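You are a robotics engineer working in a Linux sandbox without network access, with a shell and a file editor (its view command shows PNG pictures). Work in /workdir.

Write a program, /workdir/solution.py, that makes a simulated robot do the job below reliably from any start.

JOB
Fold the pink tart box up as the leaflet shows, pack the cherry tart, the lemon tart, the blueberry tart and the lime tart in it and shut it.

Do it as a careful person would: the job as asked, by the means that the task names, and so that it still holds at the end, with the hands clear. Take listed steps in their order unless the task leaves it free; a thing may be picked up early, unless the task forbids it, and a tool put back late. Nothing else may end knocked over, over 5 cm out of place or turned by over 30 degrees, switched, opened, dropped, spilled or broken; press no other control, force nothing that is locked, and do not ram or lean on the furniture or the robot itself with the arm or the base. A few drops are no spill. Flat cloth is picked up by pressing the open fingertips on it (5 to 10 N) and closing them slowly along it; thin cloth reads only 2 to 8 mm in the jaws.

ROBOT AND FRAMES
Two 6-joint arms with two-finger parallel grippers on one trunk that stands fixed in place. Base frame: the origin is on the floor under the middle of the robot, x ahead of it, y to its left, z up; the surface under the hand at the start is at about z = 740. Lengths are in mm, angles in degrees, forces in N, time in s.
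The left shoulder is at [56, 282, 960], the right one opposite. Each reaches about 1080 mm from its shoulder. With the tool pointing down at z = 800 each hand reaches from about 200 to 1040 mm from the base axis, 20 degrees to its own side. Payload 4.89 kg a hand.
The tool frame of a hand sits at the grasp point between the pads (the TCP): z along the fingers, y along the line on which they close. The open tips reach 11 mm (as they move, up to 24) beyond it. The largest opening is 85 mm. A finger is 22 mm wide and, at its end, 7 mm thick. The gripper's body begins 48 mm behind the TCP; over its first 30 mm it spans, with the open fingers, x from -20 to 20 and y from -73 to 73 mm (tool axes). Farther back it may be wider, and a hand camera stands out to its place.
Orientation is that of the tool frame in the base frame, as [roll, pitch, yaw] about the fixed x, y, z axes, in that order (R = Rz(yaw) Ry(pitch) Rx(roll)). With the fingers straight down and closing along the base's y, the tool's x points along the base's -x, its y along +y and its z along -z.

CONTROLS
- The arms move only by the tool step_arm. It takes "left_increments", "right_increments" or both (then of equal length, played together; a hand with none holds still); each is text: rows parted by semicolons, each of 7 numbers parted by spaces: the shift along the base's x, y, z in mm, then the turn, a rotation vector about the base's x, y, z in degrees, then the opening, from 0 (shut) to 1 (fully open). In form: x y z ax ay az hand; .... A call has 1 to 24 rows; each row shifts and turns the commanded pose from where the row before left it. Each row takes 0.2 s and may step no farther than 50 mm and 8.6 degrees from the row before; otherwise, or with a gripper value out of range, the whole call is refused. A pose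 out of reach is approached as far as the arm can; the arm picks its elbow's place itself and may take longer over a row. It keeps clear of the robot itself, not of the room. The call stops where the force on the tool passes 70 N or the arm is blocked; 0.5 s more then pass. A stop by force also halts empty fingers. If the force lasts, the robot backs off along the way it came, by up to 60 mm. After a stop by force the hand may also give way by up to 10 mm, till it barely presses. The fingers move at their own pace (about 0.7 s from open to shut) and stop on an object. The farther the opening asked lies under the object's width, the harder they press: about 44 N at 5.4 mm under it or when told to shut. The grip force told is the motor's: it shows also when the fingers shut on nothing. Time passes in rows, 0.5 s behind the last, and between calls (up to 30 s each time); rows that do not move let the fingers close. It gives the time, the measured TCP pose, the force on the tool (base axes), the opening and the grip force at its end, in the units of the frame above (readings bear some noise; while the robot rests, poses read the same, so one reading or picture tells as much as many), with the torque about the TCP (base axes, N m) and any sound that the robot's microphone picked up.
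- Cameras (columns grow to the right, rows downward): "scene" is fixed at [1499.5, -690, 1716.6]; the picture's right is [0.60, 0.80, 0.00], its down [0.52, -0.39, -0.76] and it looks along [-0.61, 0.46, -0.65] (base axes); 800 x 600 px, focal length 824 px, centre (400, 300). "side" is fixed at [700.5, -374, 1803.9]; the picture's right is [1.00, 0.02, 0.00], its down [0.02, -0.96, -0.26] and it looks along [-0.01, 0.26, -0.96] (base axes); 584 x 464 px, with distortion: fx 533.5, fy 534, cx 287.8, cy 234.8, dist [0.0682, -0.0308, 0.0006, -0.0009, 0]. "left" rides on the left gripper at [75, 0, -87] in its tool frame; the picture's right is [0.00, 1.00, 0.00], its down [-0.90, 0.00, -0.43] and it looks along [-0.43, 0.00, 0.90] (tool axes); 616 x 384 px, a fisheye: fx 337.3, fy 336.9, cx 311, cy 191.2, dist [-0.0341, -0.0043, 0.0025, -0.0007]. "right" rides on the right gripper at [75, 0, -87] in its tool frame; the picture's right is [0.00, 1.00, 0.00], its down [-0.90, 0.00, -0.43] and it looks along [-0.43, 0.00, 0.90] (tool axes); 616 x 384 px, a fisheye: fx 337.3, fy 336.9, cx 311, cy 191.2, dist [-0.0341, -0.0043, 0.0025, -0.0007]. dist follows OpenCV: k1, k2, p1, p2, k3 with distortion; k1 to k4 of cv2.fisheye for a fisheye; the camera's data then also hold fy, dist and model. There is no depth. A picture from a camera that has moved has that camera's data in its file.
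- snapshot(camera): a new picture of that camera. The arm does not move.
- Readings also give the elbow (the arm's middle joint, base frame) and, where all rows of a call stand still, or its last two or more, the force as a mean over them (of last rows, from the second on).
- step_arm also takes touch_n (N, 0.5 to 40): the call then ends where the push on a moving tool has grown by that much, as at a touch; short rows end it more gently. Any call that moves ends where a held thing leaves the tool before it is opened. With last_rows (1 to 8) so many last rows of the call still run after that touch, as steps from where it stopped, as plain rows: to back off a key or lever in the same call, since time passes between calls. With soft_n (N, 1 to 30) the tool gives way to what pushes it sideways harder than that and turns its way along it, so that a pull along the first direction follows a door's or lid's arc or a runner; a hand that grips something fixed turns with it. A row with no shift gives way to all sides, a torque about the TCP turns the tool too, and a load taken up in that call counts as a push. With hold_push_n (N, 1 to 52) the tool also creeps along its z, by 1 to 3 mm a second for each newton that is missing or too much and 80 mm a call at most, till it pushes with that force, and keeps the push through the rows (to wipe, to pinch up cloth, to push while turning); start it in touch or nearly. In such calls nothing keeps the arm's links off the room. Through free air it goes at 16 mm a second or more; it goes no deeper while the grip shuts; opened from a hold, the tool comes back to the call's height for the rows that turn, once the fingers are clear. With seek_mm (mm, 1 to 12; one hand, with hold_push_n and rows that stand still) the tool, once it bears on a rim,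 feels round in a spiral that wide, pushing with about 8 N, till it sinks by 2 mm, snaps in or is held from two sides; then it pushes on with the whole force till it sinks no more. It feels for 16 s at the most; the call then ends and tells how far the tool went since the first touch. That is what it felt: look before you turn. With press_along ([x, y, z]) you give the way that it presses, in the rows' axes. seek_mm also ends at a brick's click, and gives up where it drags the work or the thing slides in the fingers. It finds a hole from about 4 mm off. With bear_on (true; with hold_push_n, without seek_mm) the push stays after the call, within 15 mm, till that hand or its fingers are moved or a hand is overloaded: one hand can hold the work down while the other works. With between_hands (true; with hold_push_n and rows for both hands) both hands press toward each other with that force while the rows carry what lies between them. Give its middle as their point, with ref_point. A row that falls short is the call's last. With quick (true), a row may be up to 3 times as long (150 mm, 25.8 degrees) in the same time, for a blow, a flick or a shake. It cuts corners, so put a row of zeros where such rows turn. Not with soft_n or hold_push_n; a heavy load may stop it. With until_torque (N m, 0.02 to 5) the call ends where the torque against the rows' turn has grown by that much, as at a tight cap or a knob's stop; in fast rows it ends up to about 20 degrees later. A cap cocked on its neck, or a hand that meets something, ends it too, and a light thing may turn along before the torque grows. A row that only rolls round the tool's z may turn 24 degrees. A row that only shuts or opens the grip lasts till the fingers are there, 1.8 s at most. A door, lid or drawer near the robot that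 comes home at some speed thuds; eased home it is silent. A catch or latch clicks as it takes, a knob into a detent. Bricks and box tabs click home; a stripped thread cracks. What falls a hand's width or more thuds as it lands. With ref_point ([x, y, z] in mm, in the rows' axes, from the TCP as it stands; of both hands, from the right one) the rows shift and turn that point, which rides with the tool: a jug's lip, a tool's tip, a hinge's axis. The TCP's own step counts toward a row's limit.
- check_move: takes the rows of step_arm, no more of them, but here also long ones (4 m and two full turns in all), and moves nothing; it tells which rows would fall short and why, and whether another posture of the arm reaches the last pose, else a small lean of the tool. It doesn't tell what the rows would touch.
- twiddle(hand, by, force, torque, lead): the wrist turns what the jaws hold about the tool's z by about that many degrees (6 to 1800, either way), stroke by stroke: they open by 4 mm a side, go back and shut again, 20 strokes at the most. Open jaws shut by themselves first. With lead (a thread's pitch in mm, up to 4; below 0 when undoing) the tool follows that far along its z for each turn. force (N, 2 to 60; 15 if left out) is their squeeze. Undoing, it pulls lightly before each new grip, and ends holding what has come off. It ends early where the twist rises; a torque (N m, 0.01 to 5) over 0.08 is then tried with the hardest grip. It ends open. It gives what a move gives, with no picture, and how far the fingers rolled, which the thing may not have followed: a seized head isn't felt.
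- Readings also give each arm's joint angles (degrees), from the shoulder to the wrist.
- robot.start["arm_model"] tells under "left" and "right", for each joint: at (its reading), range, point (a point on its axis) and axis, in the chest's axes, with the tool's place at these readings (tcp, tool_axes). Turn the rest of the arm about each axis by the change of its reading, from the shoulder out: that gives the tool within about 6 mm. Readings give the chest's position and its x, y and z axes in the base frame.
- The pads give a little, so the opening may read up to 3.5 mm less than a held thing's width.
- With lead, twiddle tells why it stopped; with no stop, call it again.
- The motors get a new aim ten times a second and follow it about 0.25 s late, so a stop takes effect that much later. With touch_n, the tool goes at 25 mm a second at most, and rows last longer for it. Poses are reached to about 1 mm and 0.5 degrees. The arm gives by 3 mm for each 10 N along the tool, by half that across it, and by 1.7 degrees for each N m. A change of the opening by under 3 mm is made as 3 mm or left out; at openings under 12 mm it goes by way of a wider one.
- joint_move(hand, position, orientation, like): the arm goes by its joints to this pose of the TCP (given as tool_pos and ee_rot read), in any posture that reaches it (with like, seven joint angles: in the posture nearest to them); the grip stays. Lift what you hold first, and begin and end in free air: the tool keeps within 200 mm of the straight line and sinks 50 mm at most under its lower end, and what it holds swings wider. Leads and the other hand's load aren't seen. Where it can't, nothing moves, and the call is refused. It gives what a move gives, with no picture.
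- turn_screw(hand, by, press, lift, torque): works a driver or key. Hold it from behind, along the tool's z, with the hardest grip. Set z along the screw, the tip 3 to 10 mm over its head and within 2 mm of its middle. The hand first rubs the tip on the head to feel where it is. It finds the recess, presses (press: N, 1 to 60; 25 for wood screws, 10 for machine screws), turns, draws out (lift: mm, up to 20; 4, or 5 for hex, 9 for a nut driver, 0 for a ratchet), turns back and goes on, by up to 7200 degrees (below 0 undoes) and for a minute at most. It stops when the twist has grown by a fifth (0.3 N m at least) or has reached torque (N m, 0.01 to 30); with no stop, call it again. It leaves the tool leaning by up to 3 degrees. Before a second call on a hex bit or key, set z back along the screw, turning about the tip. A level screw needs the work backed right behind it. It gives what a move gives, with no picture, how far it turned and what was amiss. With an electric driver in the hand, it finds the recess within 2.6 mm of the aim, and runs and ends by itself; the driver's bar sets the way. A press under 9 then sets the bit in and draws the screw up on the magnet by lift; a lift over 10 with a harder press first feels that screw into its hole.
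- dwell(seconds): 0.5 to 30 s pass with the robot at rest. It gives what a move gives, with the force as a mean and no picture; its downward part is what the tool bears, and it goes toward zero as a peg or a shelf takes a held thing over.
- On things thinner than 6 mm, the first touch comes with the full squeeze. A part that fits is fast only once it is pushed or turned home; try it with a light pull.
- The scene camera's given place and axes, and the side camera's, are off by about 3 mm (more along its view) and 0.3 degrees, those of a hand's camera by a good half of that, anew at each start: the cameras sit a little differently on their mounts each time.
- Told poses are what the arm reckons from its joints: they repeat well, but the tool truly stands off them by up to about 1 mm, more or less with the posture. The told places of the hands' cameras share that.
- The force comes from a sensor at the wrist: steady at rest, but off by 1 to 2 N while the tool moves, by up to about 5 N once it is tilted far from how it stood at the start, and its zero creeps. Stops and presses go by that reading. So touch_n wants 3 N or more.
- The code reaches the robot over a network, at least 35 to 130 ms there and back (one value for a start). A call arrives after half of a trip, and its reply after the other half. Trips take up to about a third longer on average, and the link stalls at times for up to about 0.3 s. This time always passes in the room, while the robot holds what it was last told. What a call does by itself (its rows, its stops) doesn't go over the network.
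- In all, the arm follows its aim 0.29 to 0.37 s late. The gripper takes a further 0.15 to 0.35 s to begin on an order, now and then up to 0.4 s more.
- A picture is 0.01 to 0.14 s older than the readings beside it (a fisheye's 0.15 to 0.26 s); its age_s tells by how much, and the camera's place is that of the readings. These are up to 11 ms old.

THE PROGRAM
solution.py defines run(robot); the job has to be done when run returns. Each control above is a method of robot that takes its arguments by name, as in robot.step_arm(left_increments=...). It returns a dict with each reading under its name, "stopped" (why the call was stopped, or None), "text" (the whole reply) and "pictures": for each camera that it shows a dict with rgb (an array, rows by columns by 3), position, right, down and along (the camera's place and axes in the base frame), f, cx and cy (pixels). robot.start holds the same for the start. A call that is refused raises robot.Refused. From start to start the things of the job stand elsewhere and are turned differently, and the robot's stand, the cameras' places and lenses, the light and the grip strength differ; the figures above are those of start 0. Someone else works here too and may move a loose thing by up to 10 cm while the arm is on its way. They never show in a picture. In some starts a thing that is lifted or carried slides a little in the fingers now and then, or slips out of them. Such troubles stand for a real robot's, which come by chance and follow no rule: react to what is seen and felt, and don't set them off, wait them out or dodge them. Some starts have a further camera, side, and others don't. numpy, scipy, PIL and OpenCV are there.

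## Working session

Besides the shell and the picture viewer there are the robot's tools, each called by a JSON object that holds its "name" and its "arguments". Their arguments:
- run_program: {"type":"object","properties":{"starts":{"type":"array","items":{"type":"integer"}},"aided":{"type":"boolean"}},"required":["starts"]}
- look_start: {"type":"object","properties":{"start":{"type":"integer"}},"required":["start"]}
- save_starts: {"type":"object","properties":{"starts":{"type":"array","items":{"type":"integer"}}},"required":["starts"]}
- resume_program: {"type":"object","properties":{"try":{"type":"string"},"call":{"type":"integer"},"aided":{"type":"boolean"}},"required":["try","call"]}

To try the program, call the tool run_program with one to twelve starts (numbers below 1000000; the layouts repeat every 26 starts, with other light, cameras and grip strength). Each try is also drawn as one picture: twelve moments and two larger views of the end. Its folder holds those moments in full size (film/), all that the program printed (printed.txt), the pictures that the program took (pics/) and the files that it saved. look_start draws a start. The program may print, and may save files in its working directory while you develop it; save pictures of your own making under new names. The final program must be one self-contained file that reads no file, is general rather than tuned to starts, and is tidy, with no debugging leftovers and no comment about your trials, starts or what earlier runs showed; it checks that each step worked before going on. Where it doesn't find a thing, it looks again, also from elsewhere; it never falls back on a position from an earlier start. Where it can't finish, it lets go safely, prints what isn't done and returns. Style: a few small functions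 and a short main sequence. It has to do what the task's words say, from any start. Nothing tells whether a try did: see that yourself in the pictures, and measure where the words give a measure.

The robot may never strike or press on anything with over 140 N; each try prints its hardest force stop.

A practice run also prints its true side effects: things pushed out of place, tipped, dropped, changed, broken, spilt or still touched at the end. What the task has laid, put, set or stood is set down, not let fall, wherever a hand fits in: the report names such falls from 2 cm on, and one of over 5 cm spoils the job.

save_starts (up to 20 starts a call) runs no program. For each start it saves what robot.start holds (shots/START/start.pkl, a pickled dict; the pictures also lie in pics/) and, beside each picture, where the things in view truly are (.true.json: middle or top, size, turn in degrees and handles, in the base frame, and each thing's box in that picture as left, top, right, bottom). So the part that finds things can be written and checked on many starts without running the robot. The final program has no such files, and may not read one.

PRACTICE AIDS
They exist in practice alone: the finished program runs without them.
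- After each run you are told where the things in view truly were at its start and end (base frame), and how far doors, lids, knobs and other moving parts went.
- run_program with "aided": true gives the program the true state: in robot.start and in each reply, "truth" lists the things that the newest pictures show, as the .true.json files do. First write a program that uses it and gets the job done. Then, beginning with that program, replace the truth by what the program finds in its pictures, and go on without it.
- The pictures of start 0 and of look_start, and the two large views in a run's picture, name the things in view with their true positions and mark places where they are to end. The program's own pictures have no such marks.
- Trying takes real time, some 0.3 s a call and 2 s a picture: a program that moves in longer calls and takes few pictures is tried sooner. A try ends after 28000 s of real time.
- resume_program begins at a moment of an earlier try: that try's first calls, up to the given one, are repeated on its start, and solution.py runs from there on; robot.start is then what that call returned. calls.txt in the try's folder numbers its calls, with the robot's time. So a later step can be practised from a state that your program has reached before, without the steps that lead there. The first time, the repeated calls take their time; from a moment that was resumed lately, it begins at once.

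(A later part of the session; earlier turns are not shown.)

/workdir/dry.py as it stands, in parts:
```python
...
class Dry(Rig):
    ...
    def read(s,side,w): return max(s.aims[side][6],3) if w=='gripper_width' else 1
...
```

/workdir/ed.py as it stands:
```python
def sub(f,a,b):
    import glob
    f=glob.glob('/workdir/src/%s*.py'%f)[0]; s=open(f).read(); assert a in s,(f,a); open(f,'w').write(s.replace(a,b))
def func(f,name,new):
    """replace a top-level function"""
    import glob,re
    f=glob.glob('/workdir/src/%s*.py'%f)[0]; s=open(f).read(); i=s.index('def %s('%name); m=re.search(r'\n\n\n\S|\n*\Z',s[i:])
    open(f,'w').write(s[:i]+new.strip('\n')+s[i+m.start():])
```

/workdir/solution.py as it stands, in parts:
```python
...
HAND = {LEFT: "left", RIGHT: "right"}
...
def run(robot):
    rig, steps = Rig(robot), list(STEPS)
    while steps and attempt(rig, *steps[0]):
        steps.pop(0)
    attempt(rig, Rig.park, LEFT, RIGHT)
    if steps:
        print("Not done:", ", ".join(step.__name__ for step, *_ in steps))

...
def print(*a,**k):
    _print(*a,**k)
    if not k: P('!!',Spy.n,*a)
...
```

```bash
cd /workdir && ./L 60 '^hold\|^edge\|^confirm\|^squeeze'
```

```text
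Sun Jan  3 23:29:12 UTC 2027
/workdir/runs/091_start28
== 0 survey from 0 t=18 
hover cherry (0 0) 100 che:(-0.1 1.9) (-1 2 0)
hover cherry (0 0) 26 che:(-0.1 1.9) (0 0 0)
carried 35 35 (374.8 234.2 2.6) 49.6 2.2
hover lemon (0 0) 100 lem:(-1.1 0.9) che:(-0.1 2.9) (-3 1 0)
hover lemon (0 0) 26 lem:(-1.1 0.9) che:(-0.1 4.9) (0 0 0)
carried 35 35 (314.5 173.8 2) 49.9 1.7
== 1 stage_tarts from 13 t=98 
== 2 fold_side -1 from 54 t=156 H45-46 rbe=-6 rfe=-6 rs=75
== 3 haul from 78 t=184 
== 4 true_up from 90 t=203 
hover lime (0 15) 100 lim:(-1.1 -2.1) (-7 -3 0)
hover lime (0 15) 26 lim:(1.9 -1.1) (3 1 0)
carried 35 35 (455.9 153.3 4.43) 49.9 1.3
hover blueberry (-175 -52) 100 blu:(-1.1 -2.1) (-5 -4 0)
hover blueberry (-175 -52) 26 blu:(-1.1 -2.1) (0 0 0)
hover blueberry (-175 -52) 100 blu:(-1.1 -2.1) (-5 -2 0)
hover blueberry (-175 -52) 100 blu:(-2.1 -2.1) (-27 -13 0)
hover blueberry (-175 -45) 100 blu:(-1.1 -1.1) (1 1 0)
hover blueberry (-165 -52) 26 blu:(-2.1 -1.1) (-1 0 0)
carried 35 35 (973.9 23.04 9.79) 49.9 1.6
hover blueberry (0 35) 100 blu:(-1.1 -1) (0 1 0)
hover blueberry (0 35) 26 blu:(0.9 -1) (2 0 0)
carried 35 35 (553.9 143.2 7.76) 49.6 2.7
== 5 stage_tarts from 98 t=370 
calls 192
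/workdir/runs/091_start51
== 0 survey from 0 t=34 
hover cherry (115 15) 100 lem:(-0.4 -4) che:(0.6 -2) (-1 -1 0)
hover cherry (115 15) 26 lem:(-1.4 -3) che:(4.6 -3) (4 -1 0)
carried 35 35 (431.5 109.2 5.12) 50.5 1.4
hover lemon (0 0) 100 lem:(-0.4 -2) (1 1 0)
hover lemon (0 0) 26 lem:(-1.4 -1) (-1 1 0)
carried 35 35 (331.2 99.4 3) 49.3 2
== 1 stage_tarts from 21 t=121 
== 2 fold_side -1 from 65 t=178 H45-46 rbe=-6 rfe=-6 rs=74
== 3 haul from 89 t=205 
== 4 true_up from 101 t=224 
hover blueberry (0 25) 100 blu:(0.4 -0.3) (0 -1 0)
hover blueberry (0 25) 26 blu:(2.4 -0.3) (2 0 0)
carried 35 35 (432.2 198.6 6.07) 50.8 1
leaflet (720.8 75.11 -1.22) (726 170 873) -2
leaflet (671.1 -63.33 -29.59) (722 25 874) -30
hover lime (0 35) 100 lim:(1.2 -3.2) (1 -5 0)
hover lime (0 35) 26 lim:(1.2 -2.2) (0 1 0)
carried 35 35 (1024 34.47 7.22) 49.9 1.3
leaflet (668 -55.04 -29.22) (722 25 874) -30
leaflet (727.9 84.23 -4.41) (739 178 873) -5
hover lime (-175 -45) 100 lim:(-0.2 -0.5) (-1 0 0)
hover lime (-175 -45) 26 lim:(-1.2 -0.5) (-1 0 0)
carried 35 35 (982.6 12.24 8.66) 50.5 1.5
hover lime (35 35) 100 lim:(1.6 0.2) (1 1 0)
hover lime (-10 35) 26  (0 0 0)
hover lime (-10 35) 100 lim:(1.6 -0.8) (6 57 0)
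hover lime (-165 -45) 100 lim:(-0.4 -1.8) (-2 -1 0)
hover lime (15 35) 26 lim:(1.6 0.2) (2 2 0)
!! 223 stage_tarts: a finger came down on something at the lime tart
hover lime (-165 -45) 100 lim:(0.6 -1.8) (-1 -2 0)
hover lime (-165 -45) 26 lim:(-0.4 -1.8) (-1 0 0)
carried 35 35 (982.9 12.23 9.86) 49.3 1.6
hover lime (35 35) 100 lim:(0.9 0.2) (1 1 0)
hover lime (-10 35) 26 lim:(0.9 -0.8) (0 -1 0)
carried 35 35 (340.4 188.1 7.39) 50.5 1.7
== 5 stage_tarts from 109 t=550 
calls 268
```

```bash
cd /workdir && python3 - <<'E'
from ed import *
sub('i','''    if steps:
        print("Not done:", ", ".join(step.__name__ for step, *_ in steps))''','''    for step, *arguments in steps:
        print("Not done:", step.__name__.replace("_", " "), *(HAND.get(which, which) for which in arguments[:1]))''')
E
./F; awk 'length>120{print FILENAME": "FNR": "length}' solution.py; python3 - <<'E'
import ast,re
s=open('/workdir/solution.py').read(); t=ast.parse(s)
names=set()
for n in ast.walk(t):
    if isinstance(n,(ast.FunctionDef,ast.ClassDef)): names.add(n.name)
    if isinstance(n,ast.Name) and isinstance(n.ctx,ast.Store): names.add(n.id)
    if isinstance(n,ast.alias): names.add(n.asname or n.name)
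print('unused',[n for n in names if len(re.findall(r'\b%s\b'%n,s))<2])
E
time OMP_NUM_THREADS=1 python3 dry.py 5; cp solution.py final_v3.py
```

```text
1305 solution.py
unused ['run']
2 coax right 1102
25 coax right 1092
real	2m38.167s
user	4m9.696s
sys	0m50.700s
```

{"name": "run_program", "arguments": {"starts": [286,288,289,291,295,298,302,306,307,309,310,311]}}

```text
start 286: the program ran to its end; ended at 1261 s after 585 calls; force stops 0; side effects: tart lime was dropped, not set down; lime tart was let fall 6 cm into its place; picture: runs/092_start286/film.png
truly, at the start (base frame, mm): pink tart box middle [637.0, 1.0, 741.0], turned -105.0 degrees; cherry tart middle [314.0, -185.0, 750.0], turned 106.0 degrees; pink tart box inside top [639.0, 0.0, 743.0], turned -105.0 degrees; lemon tart middle [431.0, -176.0, 750.0], turned -176.0 degrees; blueberry tart middle [1084.0, 146.0, 750.0], turned -41.0 degrees; lime tart middle [950.0, 133.0, 750.0], turned 46.0 degrees; box leaflet middle [665.0, 276.0, 873.0], turned -2.0 degrees; pink tart box left side middle [665.0, 104.0, 741.0], turned to -0.0 degrees (shut 90.0, open 0.0); pink tart box left front ear middle [556.0, 133.0, 741.0], turned to -0.0 degrees (shut 90.0, open 0.0); pink tart box left back ear middle [773.0, 75.0, 741.0], turned to 0.0 degrees (shut 90.0, open 0.0); pink tart box right side middle [609.0, -103.0, 741.0], turned to -0.0 degrees (shut 90.0, open 0.0); pink tart box right back ear middle [717.0, -131.0, 741.0], turned to 0.0 degrees (shut 90.0, open 0.0); pink tart box front wall middle [529.0, 30.0, 741.0], turned to -0.0 degrees (shut 90.0, open 0.0); pink tart box wall top middle [501.0, 37.0, 741.0], turned to -0.0 degrees (shut 90.0, open 0.0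); pink tart box inner wall middle [473.0, 45.0, 741.0], turned to -0.0 degrees (shut 90.0, open 0.0); pink tart box back wall middle [745.0, -28.0, 741.0], turned to -0.0 degrees (shut 90.0, open 0.0)
truly, at the end (base frame, mm): pink tart box middle [526.0, -92.0, 741.0], turned -99.0 degrees; cherry tart middle [487.0, -123.0, 753.0], turned -169.0 degrees; pink tart box inside top [528.0, -92.0, 743.0], turned -99.0 degrees; lemon tart middle [557.0, -133.0, 753.0], turned 97.0 degrees; blueberry tart middle [567.0, -67.0, 753.0], turned -39.0 degrees; lime tart middle [499.0, -57.0, 753.0], turned 130.0 degrees
truly, parts that move: pink tart box left side turns from 90 (shut) to 0 (open) degrees: -0 at the start, -0 to 144 on the way, 89.5 at the end; pink tart box left front ear turns from 90 (shut) to 0 (open) degrees: -0 at the start, -19.6 to 151.4 on the way, 89.6 at the end; pink tart box left back ear turns from 90 (shut) to 0 (open) degrees: 0 at the start, -19.5 to 172 on the way, 89.7 at the end; pink tart box right side turns from 90 (shut) to 0 (open) degrees: -0 at the start, -0 to 144 on the way, 89.5 at the end; pink tart box right back ear turns from 90 (shut) to 0 (open) degrees: 0 at the start, -19.7 to 172 on the way, 89.7 at the end; pink tart box front wall turns from 90 (shut) to 0 (open) degrees: -0 at the start, -0 to 92.3 on the way, 89.4 at the end; pink tart box wall top turns from 90 (shut) to 0 (open) degrees: -0 at the start, -0 to 97.7 on the way, 90.4 at the end; pink tart box inner wall turns from 90 (shut) to 0 (open) degrees: -0 at the start, -0 to 108.6 on the way, 88.8 at the end
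pack: there is no tart in the jaws

start 288: the program ran to its end; ended at 1145 s after 548 calls; force stops 0; side effects: none; picture: runs/092_start288/film.png
truly, at the start (base frame, mm): pink tart box middle [592.0, 70.0, 741.0], turned -107.0 degrees; cherry tart middle [319.0, -51.0, 750.0], turned -27.0 degrees; pink tart box inside top [593.0, 69.0, 743.0], turned -107.0 degrees; lemon tart middle [338.0, 148.0, 750.0], turned 166.0 degrees; blueberry tart middle [1049.0, 67.0, 750.0], turned 10.0 degrees; lime tart middle [955.0, -98.0, 750.0], turned 75.0 degrees; box leaflet middle [717.0, 309.0, 873.0], turned -5.0 degrees; pink tart box right back ear middle [666.0, -66.0, 741.0], turned to 0.0 degrees (shut 90.0, open 0.0); pink tart box right lid wing middle [775.0, -89.0, 741.0], turned to 0.0 degrees (shut 90.0, open 0.0); pink tart box right side middle [560.0, -33.0, 741.0], turned to -0.0 degrees (shut 90.0, open 0.0); pink tart box left side middle [623.0, 172.0, 741.0], turned to -0.0 degrees (shut 90.0, open 0.0); pink tart box left front ear middle [516.0, 205.0, 741.0], turned to -0.0 degrees (shut 90.0, open 0.0); pink tart box lid middle [801.0, 5.0, 741.0], turned to 0.0 degrees (shut 90.0, open 0.0); pink tart box back wall middle [699.0, 36.0, 741.0], turned to -0.0 degrees (shut 90.0, open 0.0); pink tart box left back ear middle [730.0, 139.0, 741.0], turned to 0.0 degrees (shut 90.0, open 0.0); pink tart box lid flap middle [899.0, -26.0, 741.0], turned to 0.0 degrees (shut 90.0, open 0.0)
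truly, at the end (base frame, mm): pink tart box middle [526.0, -68.0, 741.0], turned -99.0 degrees; cherry tart middle [567.0, -39.0, 753.0], turned -47.0 degrees; pink tart box inside top [527.0, -68.0, 743.0], turned -99.0 degrees; lemon tart middle [555.0, -106.0, 753.0], turned 49.0 degrees; blueberry tart middle [489.0, -95.0, 753.0], turned 28.0 degrees; lime tart middle [499.0, -31.0, 753.0], turned 1.0 degrees
truly, parts that move: pink tart box right back ear turns from 90 (shut) to 0 (open) degrees: 0 at the start, -18.7 to 172 on the way, 89.6 at the end; pink tart box right lid wing turns from 90 (shut) to 0 (open) degrees: 0 at the start, 0 to 172 on the way, 90.9 at the end; pink tart box right side turns from 90 (shut) to 0 (open) degrees: -0 at the start, -0 to 143.6 on the way, 89.5 at the end; pink tart box left side turns from 90 (shut) to 0 (open) degrees: -0 at the start, -0 to 144.1 on the way, 89.5 at the end; pink tart box left front ear turns from 90 (shut) to 0 (open) degrees: -0 at the start, -19.8 to 147.1 on the way, 89.6 at the end; pink tart box lid turns from 90 (shut) to 0 (open) degrees: 0 at the start, -1.3 to 92.4 on the way, 92.4 at the end; pink tart box back wall turns from 90 (shut) to 0 (open) degrees: -0 at the start, -1.6 to 90.5 on the way, 89.9 at the end; pink tart box left back ear turns from 90 (shut) to 0 (open) degrees: 0 at the start, -19.7 to 172 on the way, 89.8 at the end

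start 289: the program ran to its end; ended at 1187 s after 542 calls; force stops 0; side effects: none; picture: runs/092_start289/film.png
truly, at the start (base frame, mm): pink tart box middle [662.0, -115.0, 741.0], turned -90.0 degrees; cherry tart middle [282.0, -240.0, 750.0], turned 147.0 degrees; pink tart box inside top [663.0, -115.0, 743.0], turned -90.0 degrees; lemon tart middle [390.0, 33.0, 750.0], turned -28.0 degrees; blueberry tart middle [1029.0, -4.0, 750.0], turned 82.0 degrees; lime tart middle [858.0, -297.0, 750.0], turned 180.0 degrees; box leaflet middle [693.0, 159.0, 873.0], turned 7.0 degrees; pink tart box right front ear middle [549.0, -222.0, 741.0], turned to -0.0 degrees (shut 90.0, open 0.0); pink tart box right side middle [662.0, -222.0, 741.0], turned to -0.0 degrees (shut 90.0, open 0.0); pink tart box left side middle [662.0, -8.0, 741.0], turned to -0.0 degrees (shut 90.0, open 0.0); pink tart box left front ear middle [549.0, -8.0, 741.0], turned to -0.0 degrees (shut 90.0, open 0.0); pink tart box wall top middle [520.0, -115.0, 741.0], turned to -0.0 degrees (shut 90.0, open 0.0); pink tart box inner wall middle [492.0, -115.0, 741.0], turned to -0.0 degrees (shut 90.0, open 0.0); pink tart box front wall middle [549.0, -115.0, 741.0], turned to -0.0 degrees (shut 90.0, open 0.0); pink tart box left back ear middle [773.0, -8.0, 741.0], turned to 0.0 degrees (shut 90.0, open 0.0); pink tart box right back ear middle [773.0, -222.0, 741.0], turned to 0.0 degrees (shut 90.0, open 0.0)
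truly, at the end (base frame, mm): pink tart box middle [511.0, -190.0, 741.0], turned -107.0 degrees; cherry tart middle [473.0, -211.0, 753.0], turned 73.0 degrees; pink tart box inside top [513.0, -191.0, 743.0], turned -107.0 degrees; lemon tart middle [536.0, -233.0, 753.0], turned -143.0 degrees; blueberry tart middle [557.0, -168.0, 753.0], turned 83.0 degrees; lime tart middle [492.0, -152.0, 753.0], turned 106.0 degrees; pink tart box right side middle [488.0, -268.0, 767.0], turned to 89.5 degrees (shut 90.0, open 0.0); pink tart box right lid wing middle [491.0, -264.0, 769.0], turned to 90.7 degrees (shut 90.0, open 0.0)
truly, parts that move: pink tart box right front ear turns from 90 (shut) to 0 (open) degrees: -0 at the start, -18.3 to 150.8 on the way, 89.6 at the end; pink tart box right side turns from 90 (shut) to 0 (open) degrees: -0 at the start, -0 to 143.5 on the way, 89.5 at the end; pink tart box left side turns from 90 (shut) to 0 (open) degrees: -0 at the start, -0 to 143.4 on the way, 89.5 at the end; pink tart box left front ear turns from 90 (shut) to 0 (open) degrees: -0 at the start, -18.2 to 150 on the way, 89.6 at the end; pink tart box wall top turns from 90 (shut) to 0 (open) degrees: -0 at the start, -0 to 98.7 on the way, 92 at the end; pink tart box inner wall turns from 90 (shut) to 0 (open) degrees: -0 at the start, -0 to 108.6 on the way, 87.2 at the end; pink tart box front wall turns from 90 (shut) to 0 (open) degrees: -0 at the start, -0 to 93.5 on the way, 89.4 at the end; pink tart box left back ear turns from 90 (shut) to 0 (open) degrees: 0 at the start, -18.1 to 172 on the way, 89.6 at the end

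start 291: the program ran to its end; ended at 1323 s after 604 calls; force stops 0; side effects: none; picture: runs/092_start291/film.png
truly, at the start (base frame, mm): pink tart box middle [701.0, 146.0, 741.0], turned -68.0 degrees; cherry tart middle [384.0, 10.0, 750.0], turned 21.0 degrees; pink tart box inside top [702.0, 146.0, 743.0], turned -68.0 degrees; lemon tart middle [301.0, 205.0, 750.0], turned -130.0 degrees; blueberry tart middle [994.0, -18.0, 750.0], turned 160.0 degrees; lime tart middle [1085.0, 153.0, 750.0], turned 54.0 degrees; box leaflet middle [605.0, 405.0, 873.0], turned 2.0 degrees; pink tart box left back ear middle [764.0, 287.0, 741.0], turned to 0.0 degrees (shut 90.0, open 0.0); pink tart box left side middle [661.0, 245.0, 741.0], turned to -0.0 degrees (shut 90.0, open 0.0); pink tart box left lid wing middle [871.0, 319.0, 741.0], turned to 0.0 degrees (shut 90.0, open 0.0); pink tart box right front ear middle [637.0, 4.0, 741.0], turned to -0.0 degrees (shut 90.0, open 0.0); pink tart box back wall middle [805.0, 188.0, 741.0], turned to -0.0 degrees (shut 90.0, open 0.0); pink tart box left front ear middle [556.0, 203.0, 741.0], turned to -0.0 degrees (shut 90.0, open 0.0); pink tart box inner wall middle [543.0, 82.0, 741.0], turned to -0.0 degrees (shut 90.0, open 0.0); pink tart box lid middle [904.0, 228.0, 741.0], turned to 0.0 degrees (shut 90.0, open 0.0); pink tart box wall top middle [570.0, 93.0, 741.0], turned to -0.0 degrees (shut 90.0, open 0.0)
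truly, at the end (base frame, mm): pink tart box middle [507.0, 3.0, 741.0], turned -95.0 degrees; cherry tart middle [475.0, -26.0, 753.0], turned 26.0 degrees; pink tart box inside top [509.0, 3.0, 743.0], turned -95.0 degrees; lemon tart middle [539.0, -33.0, 753.0], turned 112.0 degrees; blueberry tart middle [547.0, 32.0, 753.0], turned 175.0 degrees; lime tart middle [478.0, 41.0, 753.0], turned -102.0 degrees; box leaflet middle [614.0, 433.0, 873.0], turned -1.0 degrees
truly, parts that move: pink tart box left back ear turns from 90 (shut) to 0 (open) degrees: 0 at the start, -19.5 to 172 on the way, 89.9 at the end; pink tart box left side turns from 90 (shut) to 0 (open) degrees: -0 at the start, -0 to 143.9 on the way, 89.5 at the end; pink tart box left lid wing turns from 90 (shut) to 0 (open) degrees: 0 at the start, 0 to 172 on the way, 92.9 at the end; pink tart box right front ear turns from 90 (shut) to 0 (open) degrees: -0 at the start, -16.6 to 148.7 on the way, 89.6 at the end; pink tart box back wall turns from 90 (shut) to 0 (open) degrees: -0 at the start, -3.3 to 90.5 on the way, 90 at the end; pink tart box left front ear turns from 90 (shut) to 0 (open) degrees: -0 at the start, -19.6 to 149.9 on the way, 89.6 at the end; pink tart box inner wall turns from 90 (shut) to 0 (open) degrees: -0 at the start, -0 to 108.5 on the way, 90 at the end; pink tart box lid turns from 90 (shut) to 0 (open) degrees: 0 at the start, -0.9 to 92.3 on the way, 92.3 at the end
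pack: there is no tart in the jaws

start 295: the program ran to its end; ended at 1250 s after 561 calls; force stops 0; side effects: none; picture: runs/092_start295/film.png
truly, at the start (base frame, mm): pink tart box middle [734.0, -64.0, 741.0], turned 80.0 degrees; cherry tart middle [329.0, -234.0, 750.0], turned 66.0 degrees; pink tart box inside top [733.0, -64.0, 743.0], turned 80.0 degrees; lemon tart middle [322.0, -42.0, 750.0], turned 95.0 degrees; blueberry tart middle [988.0, -97.0, 750.0], turned -119.0 degrees; lime tart middle [962.0, 112.0, 750.0], turned -120.0 degrees; box leaflet middle [603.0, 204.0, 873.0], turned -8.0 degrees; pink tart box right back ear middle [644.0, 61.0, 741.0], turned to 0.0 degrees (shut 90.0, open 0.0); pink tart box right lid wing middle [533.0, 72.0, 741.0], turned to 0.0 degrees (shut 90.0, open 0.0); pink tart box right side middle [754.0, 41.0, 741.0], turned to -0.0 degrees (shut 90.0, open 0.0); pink tart box back wall middle [624.0, -44.0, 741.0], turned to -0.0 degrees (shut 90.0, open 0.0); pink tart box lid middle [519.0, -24.0, 741.0], turned to 0.0 degrees (shut 90.0, open 0.0); pink tart box left back ear middle [605.0, -149.0, 741.0], turned to 0.0 degrees (shut 90.0, open 0.0); pink tart box right front ear middle [864.0, 21.0, 741.0], turned to -0.0 degrees (shut 90.0, open 0.0); pink tart box lid flap middle [418.0, -6.0, 741.0], turned to 0.0 degrees (shut 90.0, open 0.0); pink tart box left lid wing middle [498.0, -119.0, 741.0], turned to 0.0 degrees (shut 90.0, open 0.0)
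truly, at the end (base frame, mm): pink tart box middle [508.0, -137.0, 741.0], turned -106.0 degrees; cherry tart middle [470.0, -158.0, 753.0], turned 58.0 degrees; pink tart box inside top [509.0, -138.0, 743.0], turned -106.0 degrees; lemon tart middle [532.0, -178.0, 753.0], turned -20.0 degrees; blueberry tart middle [551.0, -114.0, 753.0], turned -111.0 degrees; lime tart middle [487.0, -98.0, 753.0], turned 128.0 degrees
truly, parts that move: pink tart box right back ear turns from 90 (shut) to 0 (open) degrees: 0 at the start, -20.1 to 172 on the way, 89.6 at the end; pink tart box right lid wing turns from 90 (shut) to 0 (open) degrees: 0 at the start, 0 to 172 on the way, 90.9 at the end; pink tart box right side turns from 90 (shut) to 0 (open) degrees: -0 at the start, -0 to 144.2 on the way, 89.5 at the end; pink tart box back wall turns from 90 (shut) to 0 (open) degrees: -0 at the start, -1.2 to 90.5 on the way, 90 at the end; pink tart box lid turns from 90 (shut) to 0 (open) degrees: 0 at the start, -0.8 to 92.4 on the way, 92.4 at the end; pink tart box left back ear turns from 90 (shut) to 0 (open) degrees: 0 at the start, -18.6 to 172 on the way, 89.9 at the end; pink tart box right front ear turns from 90 (shut) to 0 (open) degrees: -0 at the start, -20.1 to 150.9 on the way, 89.6 at the end; pink tart box lid flap turns from 90 (shut) to 0 (open) degrees: 0 at the start, 0 to 113.5 on the way, 87.8 at the end

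start 298: the program ran to its end; ended at 241 s after 125 calls; force stops 0; side effects: none; picture: runs/092_start298/film.png
truly, at the start (base frame, mm): pink tart box middle [592.0, -145.0, 741.0], turned -92.0 degrees; cherry tart middle [254.0, -73.0, 750.0], turned 0.0 degrees; pink tart box inside top [594.0, -145.0, 743.0], turned -92.0 degrees; lemon tart middle [301.0, -208.0, 750.0], turned 0.0 degrees; blueberry tart middle [1047.0, -236.0, 750.0], turned -126.0 degrees; lime tart middle [952.0, 84.0, 750.0], turned 70.0 degrees; box leaflet middle [547.0, 144.0, 873.0], turned 10.0 degrees; pink tart box right side middle [588.0, -252.0, 741.0], turned to -0.0 degrees (shut 90.0, open 0.0); pink tart box right back ear middle [700.0, -256.0, 741.0], turned to 0.0 degrees (shut 90.0, open 0.0); pink tart box left side middle [595.0, -38.0, 741.0], turned to -0.0 degrees (shut 90.0, open 0.0); pink tart box right front ear middle [476.0, -248.0, 741.0], turned to -0.0 degrees (shut 90.0, open 0.0); pink tart box left front ear middle [483.0, -35.0, 741.0], turned to -0.0 degrees (shut 90.0, open 0.0); pink tart box left back ear middle [707.0, -42.0, 741.0], turned to 0.0 degrees (shut 90.0, open 0.0); pink tart box back wall middle [704.0, -149.0, 741.0], turned to -0.0 degrees (shut 90.0, open 0.0); pink tart box right lid wing middle [811.0, -249.0, 741.0], turned to 0.0 degrees (shut 90.0, open 0.0); pink tart box front wall middle [480.0, -142.0, 741.0], turned to -0.0 degrees (shut 90.0, open 0.0)
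truly, at the end (base frame, mm): pink tart box middle [592.0, -145.0, 741.0], turned -92.0 degrees; cherry tart middle [254.0, -73.0, 750.0], turned 0.0 degrees; pink tart box inside top [594.0, -145.0, 743.0], turned -92.0 degrees; lemon tart middle [301.0, -208.0, 750.0], turned 0.0 degrees; blueberry tart middle [1047.0, -236.0, 750.0], turned -126.0 degrees; lime tart middle [952.0, 84.0, 750.0], turned 70.0 degrees
truly, parts that move: pink tart box right side turns from 90 (shut) to 0 (open) degrees: -0 at the start, -0 to -0 on the way, -0 at the end; pink tart box right back ear turns from 90 (shut) to 0 (open) degrees: 0 at the start, 0 to 0 on the way, 0 at the end; pink tart box left side turns from 90 (shut) to 0 (open) degrees: -0 at the start, -0 to -0 on the way, -0 at the end; pink tart box right front ear turns from 90 (shut) to 0 (open) degrees: -0 at the start, -0 to -0 on the way, -0 at the end; pink tart box left front ear turns from 90 (shut) to 0 (open) degrees: -0 at the start, -0 to -0 on the way, -0 at the end; pink tart box left back ear turns from 90 (shut) to 0 (open) degrees: 0 at the start, 0 to 0 on the way, 0 at the end; pink tart box back wall turns from 90 (shut) to 0 (open) degrees: -0 at the start, -0 to -0 on the way, -0 at the end; pink tart box right lid wing turns from 90 (shut) to 0 (open) degrees: 0 at the start, 0 to 0 on the way, 0 at the end
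survey: not all tarts were found
survey: not all tarts were found
survey: not all tarts were found
survey: not all tarts were found
Not done: survey
Not done: stage tarts
Not done: fold side right
Not done: haul
Not done: true up
Not done: stage tarts
Not done: fold side right
Not done: fold side left
Not done: fold ears left
Not done: fold ears right
Not done: fold front
Not done: fold wing right
Not done: fold wing left
Not done: fold flap
Not done: raise back
Not done: pack cherry
Not done: pack lemon
Not done: pack blueberry
Not done: pack lime
Not done: shut

start 302: the program ran to its end; ended at 1103 s after 504 calls; force stops 0; side effects: none; picture: runs/092_start302/film.png
truly, at the start (base frame, mm): pink tart box middle [542.0, 23.0, 741.0], turned -92.0 degrees; cherry tart middle [274.0, -183.0, 750.0], turned 72.0 degrees; pink tart box inside top [544.0, 23.0, 743.0], turned -92.0 degrees; lemon tart middle [259.0, 40.0, 750.0], turned 89.0 degrees; blueberry tart middle [1059.0, -69.0, 750.0], turned 75.0 degrees; lime tart middle [948.0, -146.0, 750.0], turned 134.0 degrees; pink tart box left side middle [546.0, 130.0, 741.0], turned to -0.0 degrees (shut 90.0, open 0.0); box leaflet middle [752.0, 242.0, 873.0], turned -5.0 degrees; pink tart box left front ear middle [434.0, 134.0, 741.0], turned to -0.0 degrees (shut 90.0, open 0.0); pink tart box left back ear middle [658.0, 125.0, 741.0], turned to 0.0 degrees (shut 90.0, open 0.0); pink tart box front wall middle [430.0, 27.0, 741.0], turned to -0.0 degrees (shut 90.0, open 0.0); pink tart box wall top middle [401.0, 29.0, 741.0], turned to -0.0 degrees (shut 90.0, open 0.0); pink tart box back wall middle [654.0, 19.0, 741.0], turned to -0.0 degrees (shut 90.0, open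 0.0); pink tart box inner wall middle [373.0, 30.0, 741.0], turned to -0.0 degrees (shut 90.0, open 0.0); pink tart box right back ear middle [650.0, -88.0, 741.0], turned to 0.0 degrees (shut 90.0, open 0.0); pink tart box left lid wing middle [768.0, 111.0, 741.0], turned to 0.0 degrees (shut 90.0, open 0.0)
truly, at the end (base frame, mm): pink tart box middle [518.0, -104.0, 741.0], turned -102.0 degrees; cherry tart middle [481.0, -131.0, 753.0], turned 59.0 degrees; pink tart box inside top [519.0, -104.0, 743.0], turned -102.0 degrees; lemon tart middle [544.0, -142.0, 753.0], turned -33.0 degrees; blueberry tart middle [560.0, -78.0, 753.0], turned 17.0 degrees; lime tart middle [494.0, -67.0, 753.0], turned 58.0 degrees
truly, parts that move: pink tart box left side turns from 90 (shut) to 0 (open) degrees: -0 at the start, -0 to 143.8 on the way, 89.5 at the end; pink tart box left front ear turns from 90 (shut) to 0 (open) degrees: -0 at the start, -19.2 to 151.9 on the way, 89.6 at the end; pink tart box left back ear turns from 90 (shut) to 0 (open) degrees: 0 at the start, -19.2 to 172 on the way, 89.7 at the end; pink tart box front wall turns from 90 (shut) to 0 (open) degrees: -0 at the start, -0 to 93.9 on the way, 89.4 at the end; pink tart box wall top turns from 90 (shut) to 0 (open) degrees: -0 at the start, -0 to 98.6 on the way, 91.2 at the end; pink tart box back wall turns from 90 (shut) to 0 (open) degrees: -0 at the start, -1.4 to 90.5 on the way, 90.2 at the end; pink tart box inner wall turns from 90 (shut) to 0 (open) degrees: -0 at the start, -0 to 108.5 on the way, 88 at the end; pink tart box right back ear turns from 90 (shut) to 0 (open) degrees: 0 at the start, -17.7 to 172 on the way, 89.7 at the end

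start 306: the program ran to its end; ended at 1114 s after 523 calls; force stops 0; side effects: none; picture: runs/092_start306/film.png
truly, at the start (base frame, mm): pink tart box middle [600.0, -69.0, 741.0], turned -87.0 degrees; cherry tart middle [274.0, -63.0, 750.0], turned 162.0 degrees; pink tart box inside top [601.0, -69.0, 743.0], turned -87.0 degrees; lemon tart middle [286.0, 41.0, 750.0], turned -37.0 degrees; blueberry tart middle [1062.0, -113.0, 750.0], turned -150.0 degrees; lime tart middle [1041.0, 41.0, 750.0], turned -86.0 degrees; box leaflet middle [554.0, 231.0, 873.0], turned -6.0 degrees; pink tart box right side middle [606.0, -176.0, 741.0], turned to -0.0 degrees (shut 90.0, open 0.0); pink tart box right back ear middle [718.0, -170.0, 741.0], turned to 0.0 degrees (shut 90.0, open 0.0); pink tart box left front ear middle [481.0, 31.0, 741.0], turned to -0.0 degrees (shut 90.0, open 0.0); pink tart box left side middle [594.0, 38.0, 741.0], turned to -0.0 degrees (shut 90.0, open 0.0); pink tart box right front ear middle [494.0, -183.0, 741.0], turned to -0.0 degrees (shut 90.0, open 0.0); pink tart box right lid wing middle [828.0, -153.0, 741.0], turned to 0.0 degrees (shut 90.0, open 0.0); pink tart box back wall middle [712.0, -63.0, 741.0], turned to -0.0 degrees (shut 90.0, open 0.0); pink tart box left back ear middle [705.0, 44.0, 741.0], turned to 0.0 degrees (shut 90.0, open 0.0); pink tart box front wall middle [488.0, -76.0, 741.0], turned to -0.0 degrees (shut 90.0, open 0.0)
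truly, at the end (base frame, mm): pink tart box middle [512.0, -123.0, 741.0], turned -99.0 degrees; cherry tart middle [476.0, -148.0, 753.0], turned 141.0 degrees; pink tart box inside top [514.0, -123.0, 743.0], turned -99.0 degrees; lemon tart middle [543.0, -163.0, 753.0], turned -153.0 degrees; blueberry tart middle [553.0, -95.0, 753.0], turned -140.0 degrees; lime tart middle [486.0, -84.0, 753.0], turned -167.0 degrees; box leaflet middle [554.0, 231.0, 873.0], turned -6.0 degrees
truly, parts that move: pink tart box right side turns from 90 (shut) to 0 (open) degrees: -0 at the start, -0 to 143.7 on the way, 89.5 at the end; pink tart box right back ear turns from 90 (shut) to 0 (open) degrees: 0 at the start, -18.9 to 172 on the way, 89.7 at the end; pink tart box left front ear turns from 90 (shut) to 0 (open) degrees: -0 at the start, -19.1 to 148.2 on the way, 89.6 at the end; pink tart box left side turns from 90 (shut) to 0 (open) degrees: -0 at the start, -0 to 143.8 on the way, 89.5 at the end; pink tart box right front ear turns from 90 (shut) to 0 (open) degrees: -0 at the start, -18.9 to 149.6 on the way, 89.6 at the end; pink tart box right lid wing turns from 90 (shut) to 0 (open) degrees: 0 at the start, -0.1 to 172 on the way, 90.4 at the end; pink tart box back wall turns from 90 (shut) to 0 (open) degrees: -0 at the start, -2.8 to 90.5 on the way, 90.2 at the end; pink tart box left back ear turns from 90 (shut) to 0 (open) degrees: 0 at the start, -19 to 172 on the way, 89.7 at the end

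start 307: the program ran to its end; ended at 139 s after 75 calls; force stops 0; side effects: none; picture: runs/092_start307/film.png
truly, at the start (base frame, mm): pink tart box middle [614.0, -87.0, 741.0], turned -96.0 degrees; cherry tart middle [359.0, -105.0, 750.0], turned -140.0 degrees; pink tart box inside top [616.0, -87.0, 743.0], turned -96.0 degrees; lemon tart middle [407.0, 86.0, 750.0], turned 51.0 degrees; blueberry tart middle [878.0, 65.0, 750.0], turned -146.0 degrees; lime tart middle [1018.0, 72.0, 750.0], turned -70.0 degrees; box leaflet middle [691.0, 239.0, 873.0], turned -7.0 degrees; pink tart box right back ear middle [714.0, -205.0, 741.0], turned to 0.0 degrees (shut 90.0, open 0.0); pink tart box right side middle [603.0, -194.0, 741.0], turned to -0.0 degrees (shut 90.0, open 0.0); pink tart box right lid wing middle [826.0, -206.0, 741.0], turned to 0.0 degrees (shut 90.0, open 0.0); pink tart box back wall middle [726.0, -99.0, 741.0], turned to -0.0 degrees (shut 90.0, open 0.0); pink tart box lid middle [832.0, -110.0, 741.0], turned to 0.0 degrees (shut 90.0, open 0.0); pink tart box right front ear middle [491.0, -182.0, 741.0], turned to -0.0 degrees (shut 90.0, open 0.0); pink tart box front wall middle [503.0, -75.0, 741.0], turned to -0.0 degrees (shut 90.0, open 0.0); pink tart box lid flap middle [934.0, -120.0, 741.0], turned to 0.0 degrees (shut 90.0, open 0.0); pink tart box left back ear middle [736.0, 8.0, 741.0], turned to 0.0 degrees (shut 90.0, open 0.0)
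truly, at the end (base frame, mm): pink tart box middle [614.0, -87.0, 741.0], turned -96.0 degrees; cherry tart middle [400.0, 171.0, 750.0], turned -126.0 degrees; pink tart box inside top [616.0, -87.0, 743.0], turned -96.0 degrees; lemon tart middle [309.0, 132.0, 750.0], turned 61.0 degrees; blueberry tart middle [878.0, 65.0, 750.0], turned -146.0 degrees; lime tart middle [1018.0, 72.0, 750.0], turned -70.0 degrees
truly, parts that move: pink tart box right back ear turns from 90 (shut) to 0 (open) degrees: 0 at the start, 0 to 0 on the way, 0 at the end; pink tart box right side turns from 90 (shut) to 0 (open) degrees: -0 at the start, -0 to -0 on the way, -0 at the end; pink tart box right lid wing turns from 90 (shut) to 0 (open) degrees: 0 at the start, 0 to 0 on the way, 0 at the end; pink tart box back wall turns from 90 (shut) to 0 (open) degrees: -0 at the start, -0 to -0 on the way, -0 at the end; pink tart box lid turns from 90 (shut) to 0 (open) degrees: 0 at the start, 0 to 0 on the way, 0 at the end; pink tart box right front ear turns from 90 (shut) to 0 (open) degrees: -0 at the start, -0 to -0 on the way, -0 at the end; pink tart box front wall turns from 90 (shut) to 0 (open) degrees: -0 at the start, -0 to -0 on the way, -0 at the end; pink tart box lid flap turns from 90 (shut) to 0 (open) degrees: 0 at the start, 0 to 0 on the way, 0 at the end
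fold_side: the box was not found
fold_side: the box was not found
fold_side: the box was not found
fold_side: the box was not found
Not done: fold side right
Not done: haul
Not done: true up
Not done: stage tarts
Not done: fold side right
Not done: fold side left
Not done: fold ears left
Not done: fold ears right
Not done: fold front
Not done: fold wing right
Not done: fold wing left
Not done: fold flap
Not done: raise back
Not done: pack cherry
Not done: pack lemon
Not done: pack blueberry
Not done: pack lime
Not done: shut

start 309: the program ran to its end; ended at 1142 s after 539 calls; force stops 0; side effects: none; picture: runs/092_start309/film.png
truly, at the start (base frame, mm): pink tart box middle [632.0, -36.0, 741.0], turned -83.0 degrees; cherry tart middle [339.0, -24.0, 750.0], turned -106.0 degrees; pink tart box inside top [634.0, -36.0, 743.0], turned -83.0 degrees; lemon tart middle [390.0, 102.0, 750.0], turned 46.0 degrees; blueberry tart middle [1038.0, -113.0, 750.0], turned -86.0 degrees; lime tart middle [1039.0, 38.0, 750.0], turned 141.0 degrees; box leaflet middle [613.0, 294.0, 873.0], turned -4.0 degrees; pink tart box right side middle [645.0, -143.0, 741.0], turned to -0.0 degrees (shut 90.0, open 0.0); pink tart box right front ear middle [534.0, -156.0, 741.0], turned to -0.0 degrees (shut 90.0, open 0.0); pink tart box left front ear middle [508.0, 56.0, 741.0], turned to -0.0 degrees (shut 90.0, open 0.0); pink tart box right back ear middle [756.0, -129.0, 741.0], turned to 0.0 degrees (shut 90.0, open 0.0); pink tart box left side middle [619.0, 70.0, 741.0], turned to -0.0 degrees (shut 90.0, open 0.0); pink tart box front wall middle [521.0, -50.0, 741.0], turned to -0.0 degrees (shut 90.0, open 0.0); pink tart box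 wall top middle [492.0, -54.0, 741.0], turned to -0.0 degrees (shut 90.0, open 0.0); pink tart box back wall middle [744.0, -23.0, 741.0], turned to -0.0 degrees (shut 90.0, open 0.0); pink tart box left back ear middle [730.0, 83.0, 741.0], turned to 0.0 degrees (shut 90.0, open 0.0)
truly, at the end (base frame, mm): pink tart box middle [528.0, -72.0, 741.0], turned -99.0 degrees; cherry tart middle [494.0, -98.0, 753.0], turned -108.0 degrees; pink tart box inside top [530.0, -72.0, 743.0], turned -99.0 degrees; lemon tart middle [558.0, -110.0, 753.0], turned -63.0 degrees; blueberry tart middle [571.0, -43.0, 753.0], turned -69.0 degrees; lime tart middle [505.0, -35.0, 753.0], turned 90.0 degrees; box leaflet middle [613.0, 294.0, 873.0], turned -4.0 degrees
truly, parts that move: pink tart box right side turns from 90 (shut) to 0 (open) degrees: -0 at the start, -0 to 142.9 on the way, 89.5 at the end; pink tart box right front ear turns from 90 (shut) to 0 (open) degrees: -0 at the start, -17 to 146.2 on the way, 89.6 at the end; pink tart box left front ear turns from 90 (shut) to 0 (open) degrees: -0 at the start, -17.8 to 148.6 on the way, 89.6 at the end; pink tart box right back ear turns from 90 (shut) to 0 (open) degrees: 0 at the start, -17 to 172 on the way, 89.6 at the end; pink tart box left side turns from 90 (shut) to 0 (open) degrees: -0 at the start, -0 to 143.2 on the way, 89.5 at the end; pink tart box front wall turns from 90 (shut) to 0 (open) degrees: -0 at the start, -0 to 94.6 on the way, 89.4 at the end; pink tart box wall top turns from 90 (shut) to 0 (open) degrees: -0 at the start, -0 to 98.4 on the way, 91 at the end; pink tart box back wall turns from 90 (shut) to 0 (open) degrees: -0 at the start, -2.8 to 90.5 on the way, 90 at the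 end

start 310: the program ran to its end; ended at 1164 s after 536 calls; force stops 0; side effects: none; picture: runs/092_start310/film.png
truly, at the start (base frame, mm): pink tart box middle [603.0, -8.0, 741.0], turned -93.0 degrees; cherry tart middle [382.0, -125.0, 750.0], turned 176.0 degrees; pink tart box inside top [605.0, -8.0, 743.0], turned -93.0 degrees; lemon tart middle [298.0, 87.0, 750.0], turned -66.0 degrees; blueberry tart middle [997.0, -191.0, 750.0], turned 53.0 degrees; lime tart middle [1028.0, -11.0, 750.0], turned -119.0 degrees; box leaflet middle [733.0, 275.0, 873.0], turned -1.0 degrees; pink tart box left side middle [610.0, 99.0, 741.0], turned to -0.0 degrees (shut 90.0, open 0.0); pink tart box left back ear middle [721.0, 92.0, 741.0], turned to 0.0 degrees (shut 90.0, open 0.0); pink tart box left front ear middle [497.0, 106.0, 741.0], turned to -0.0 degrees (shut 90.0, open 0.0); pink tart box right back ear middle [708.0, -121.0, 741.0], turned to 0.0 degrees (shut 90.0, open 0.0); pink tart box right side middle [597.0, -115.0, 741.0], turned to -0.0 degrees (shut 90.0, open 0.0); pink tart box left lid wing middle [831.0, 75.0, 741.0], turned to 0.0 degrees (shut 90.0, open 0.0); pink tart box back wall middle [715.0, -14.0, 741.0], turned to -0.0 degrees (shut 90.0, open 0.0); pink tart box right front ear middle [484.0, -108.0, 741.0], turned to -0.0 degrees (shut 90.0, open 0.0); pink tart box right lid wing middle [819.0, -118.0, 741.0], turned to 0.0 degrees (shut 90.0, open 0.0)
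truly, at the end (base frame, mm): pink tart box middle [521.0, -87.0, 741.0], turned -98.0 degrees; cherry tart middle [487.0, -112.0, 753.0], turned -152.0 degrees; pink tart box inside top [522.0, -87.0, 743.0], turned -98.0 degrees; lemon tart middle [551.0, -123.0, 753.0], turned 177.0 degrees; blueberry tart middle [563.0, -58.0, 753.0], turned 68.0 degrees; lime tart middle [495.0, -50.0, 753.0], turned 160.0 degrees
truly, parts that move: pink tart box left side turns from 90 (shut) to 0 (open) degrees: -0 at the start, -0 to 143.4 on the way, 89.5 at the end; pink tart box left back ear turns from 90 (shut) to 0 (open) degrees: 0 at the start, -18.4 to 172 on the way, 89.6 at the end; pink tart box left front ear turns from 90 (shut) to 0 (open) degrees: -0 at the start, -18.4 to 148 on the way, 89.6 at the end; pink tart box right back ear turns from 90 (shut) to 0 (open) degrees: 0 at the start, -19.8 to 172 on the way, 89.6 at the end; pink tart box right side turns from 90 (shut) to 0 (open) degrees: -0 at the start, -0 to 144 on the way, 89.5 at the end; pink tart box left lid wing turns from 90 (shut) to 0 (open) degrees: 0 at the start, 0 to 172 on the way, 93.1 at the end; pink tart box back wall turns from 90 (shut) to 0 (open) degrees: -0 at the start, -2.2 to 90.5 on the way, 89.9 at the end; pink tart box right front ear turns from 90 (shut) to 0 (open) degrees: -0 at the start, -19.8 to 148.7 on the way, 89.6 at the end

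start 311: the program ran to its end; ended at 1318 s after 584 calls; force stops 0; side effects: none; picture: runs/092_start311/film.png
truly, at the start (base frame, mm): pink tart box middle [629.0, -74.0, 741.0], turned -90.0 degrees; cherry tart middle [255.0, -212.0, 750.0], turned 10.0 degrees; pink tart box inside top [630.0, -74.0, 743.0], turned -90.0 degrees; lemon tart middle [335.0, -135.0, 750.0], turned -87.0 degrees; blueberry tart middle [1014.0, -170.0, 750.0], turned -161.0 degrees; lime tart middle [1034.0, 74.0, 750.0], turned -77.0 degrees; box leaflet middle [726.0, 170.0, 873.0], turned -2.0 degrees; pink tart box left side middle [628.0, 33.0, 741.0], turned to -0.0 degrees (shut 90.0, open 0.0); pink tart box right side middle [629.0, -181.0, 741.0], turned to -0.0 degrees (shut 90.0, open 0.0); pink tart box left back ear middle [740.0, 33.0, 741.0], turned to 0.0 degrees (shut 90.0, open 0.0); pink tart box left front ear middle [516.0, 33.0, 741.0], turned to -0.0 degrees (shut 90.0, open 0.0); pink tart box right front ear middle [516.0, -181.0, 741.0], turned to -0.0 degrees (shut 90.0, open 0.0); pink tart box right back ear middle [741.0, -181.0, 741.0], turned to 0.0 degrees (shut 90.0, open 0.0); pink tart box left lid wing middle [851.0, 23.0, 741.0], turned to 0.0 degrees (shut 90.0, open 0.0); pink tart box back wall middle [741.0, -74.0, 741.0], turned to -0.0 degrees (shut 90.0, open 0.0); pink tart box front wall middle [516.0, -74.0, 741.0], turned to -0.0 degrees (shut 90.0, open 0.0)
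truly, at the end (base frame, mm): pink tart box middle [508.0, -159.0, 741.0], turned -103.0 degrees; cherry tart middle [472.0, -182.0, 753.0], turned 8.0 degrees; pink tart box inside top [509.0, -159.0, 743.0], turned -103.0 degrees; lemon tart middle [536.0, -196.0, 753.0], turned -169.0 degrees; blueberry tart middle [552.0, -133.0, 753.0], turned -145.0 degrees; lime tart middle [484.0, -118.0, 753.0], turned -164.0 degrees
truly, parts that move: pink tart box left side turns from 90 (shut) to 0 (open) degrees: -0 at the start, -0 to 143.5 on the way, 89.5 at the end; pink tart box right side turns from 90 (shut) to 0 (open) degrees: -0 at the start, -0 to 143.9 on the way, 89.5 at the end; pink tart box left back ear turns from 90 (shut) to 0 (open) degrees: 0 at the start, -18.5 to 172 on the way, 89.8 at the end; pink tart box left front ear turns from 90 (shut) to 0 (open) degrees: -0 at the start, -18.5 to 147.8 on the way, 89.6 at the end; pink tart box right front ear turns from 90 (shut) to 0 (open) degrees: -0 at the start, -19.3 to 149 on the way, 89.6 at the end; pink tart box right back ear turns from 90 (shut) to 0 (open) degrees: 0 at the start, -19.2 to 172 on the way, 89.6 at the end; pink tart box left lid wing turns from 90 (shut) to 0 (open) degrees: 0 at the start, 0 to 172 on the way, 92.9 at the end; pink tart box back wall turns from 90 (shut) to 0 (open) degrees: -0 at the start, -2.7 to 90.5 on the way, 90 at the end
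stage_tarts: no room to grip the tart
```

```bash
cd /workdir; ls runs/092_start298 runs/092_start298/pics | head -40; ls runs/092_start307/pics | head -60; head -c 900 runs/092_start307/pics/$(ls runs/092_start307/pics | grep json | head -1); sed -n 1,30p runs/092_start307/calls.txt | cut -c1-160
```

```text
runs/092_start298:
calls.txt
film
film.png
pics
printed.txt
solution.py

runs/092_start298/pics:
000_left.json
000_left.png
000_right.json
000_right.png
000_scene.json
000_scene.png
000_side.json
000_side.png
005_scene.json
005_scene.png
006_left.json
006_left.png
007_right.json
007_right.png
012_right.json
012_right.png
016_right.json
016_right.png
019_scene.json
019_scene.png
022_right.json
022_right.png
026_right.json
026_right.png
029_scene.json
029_scene.png
033_right.json
033_right.png
037_right.json
037_right.png
040_scene.json
000_left.json
000_left.png
000_right.json
000_right.png
000_scene.json
000_scene.png
000_side.json
000_side.png
005_scene.json
005_scene.png
006_left.json
006_left.png
007_right.json
007_right.png
012_right.json
012_right.png
016_right.json
016_right.png
019_scene.json
019_scene.png
022_right.json
022_right.png
026_right.json
026_right.png
030_right.json
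030_right.png
033_right.json
033_right.png
053_right.json
053_right.png
058_right.json
058_right.png
061_right.json
061_right.png
078_right.json
078_right.png
082_right.json
082_right.png
085_right.json
085_right.png
089_right.json
089_right.png
092_right.json
092_right.png
{"position": [602.3, 276.1, 1145.1], "right": [-0.001, 1.0, -0.0005], "down": [0.9026, 0.0012, 0.4306], "along": [0.4306, 0.0, -0.9026], "f": 337.3, "cx": 311.0, "cy": 191.2, "fy": 336.9, "dist": [-0.0341, -0.0043, 0.0025, -0.0007], "model": "fisheye", "age_s": 0.232}1 3.4 s step_arm
2 7.1 s step_arm
3 8.2 s dwell
4 8.3 s snapshot
5 8.5 s snapshot
6 8.6 s snapshot
7 11.3 s step_arm
8 14.7 s step_arm
9 15.8 s dwell
10 15.9 s snapshot
11 18.9 s step_arm
12 20.0 s dwell
13 20.1 s snapshot
14 27.1 s dwell
15 27.2 s snapshot
16 30.2 s step_arm
17 31.4 s dwell
18 31.5 s snapshot
19 35.3 s step_arm
20 36.4 s dwell
21 36.5 s snapshot
22 49.0 s step_arm
23 50.1 s dwell
24 50.2 s snapshot
25 52.4 s step_arm
26 53.5 s dwell
27 53.7 s snapshot
28 55.4 s step_arm
29 57.2 s step_arm
30 59.2 s step_arm
```

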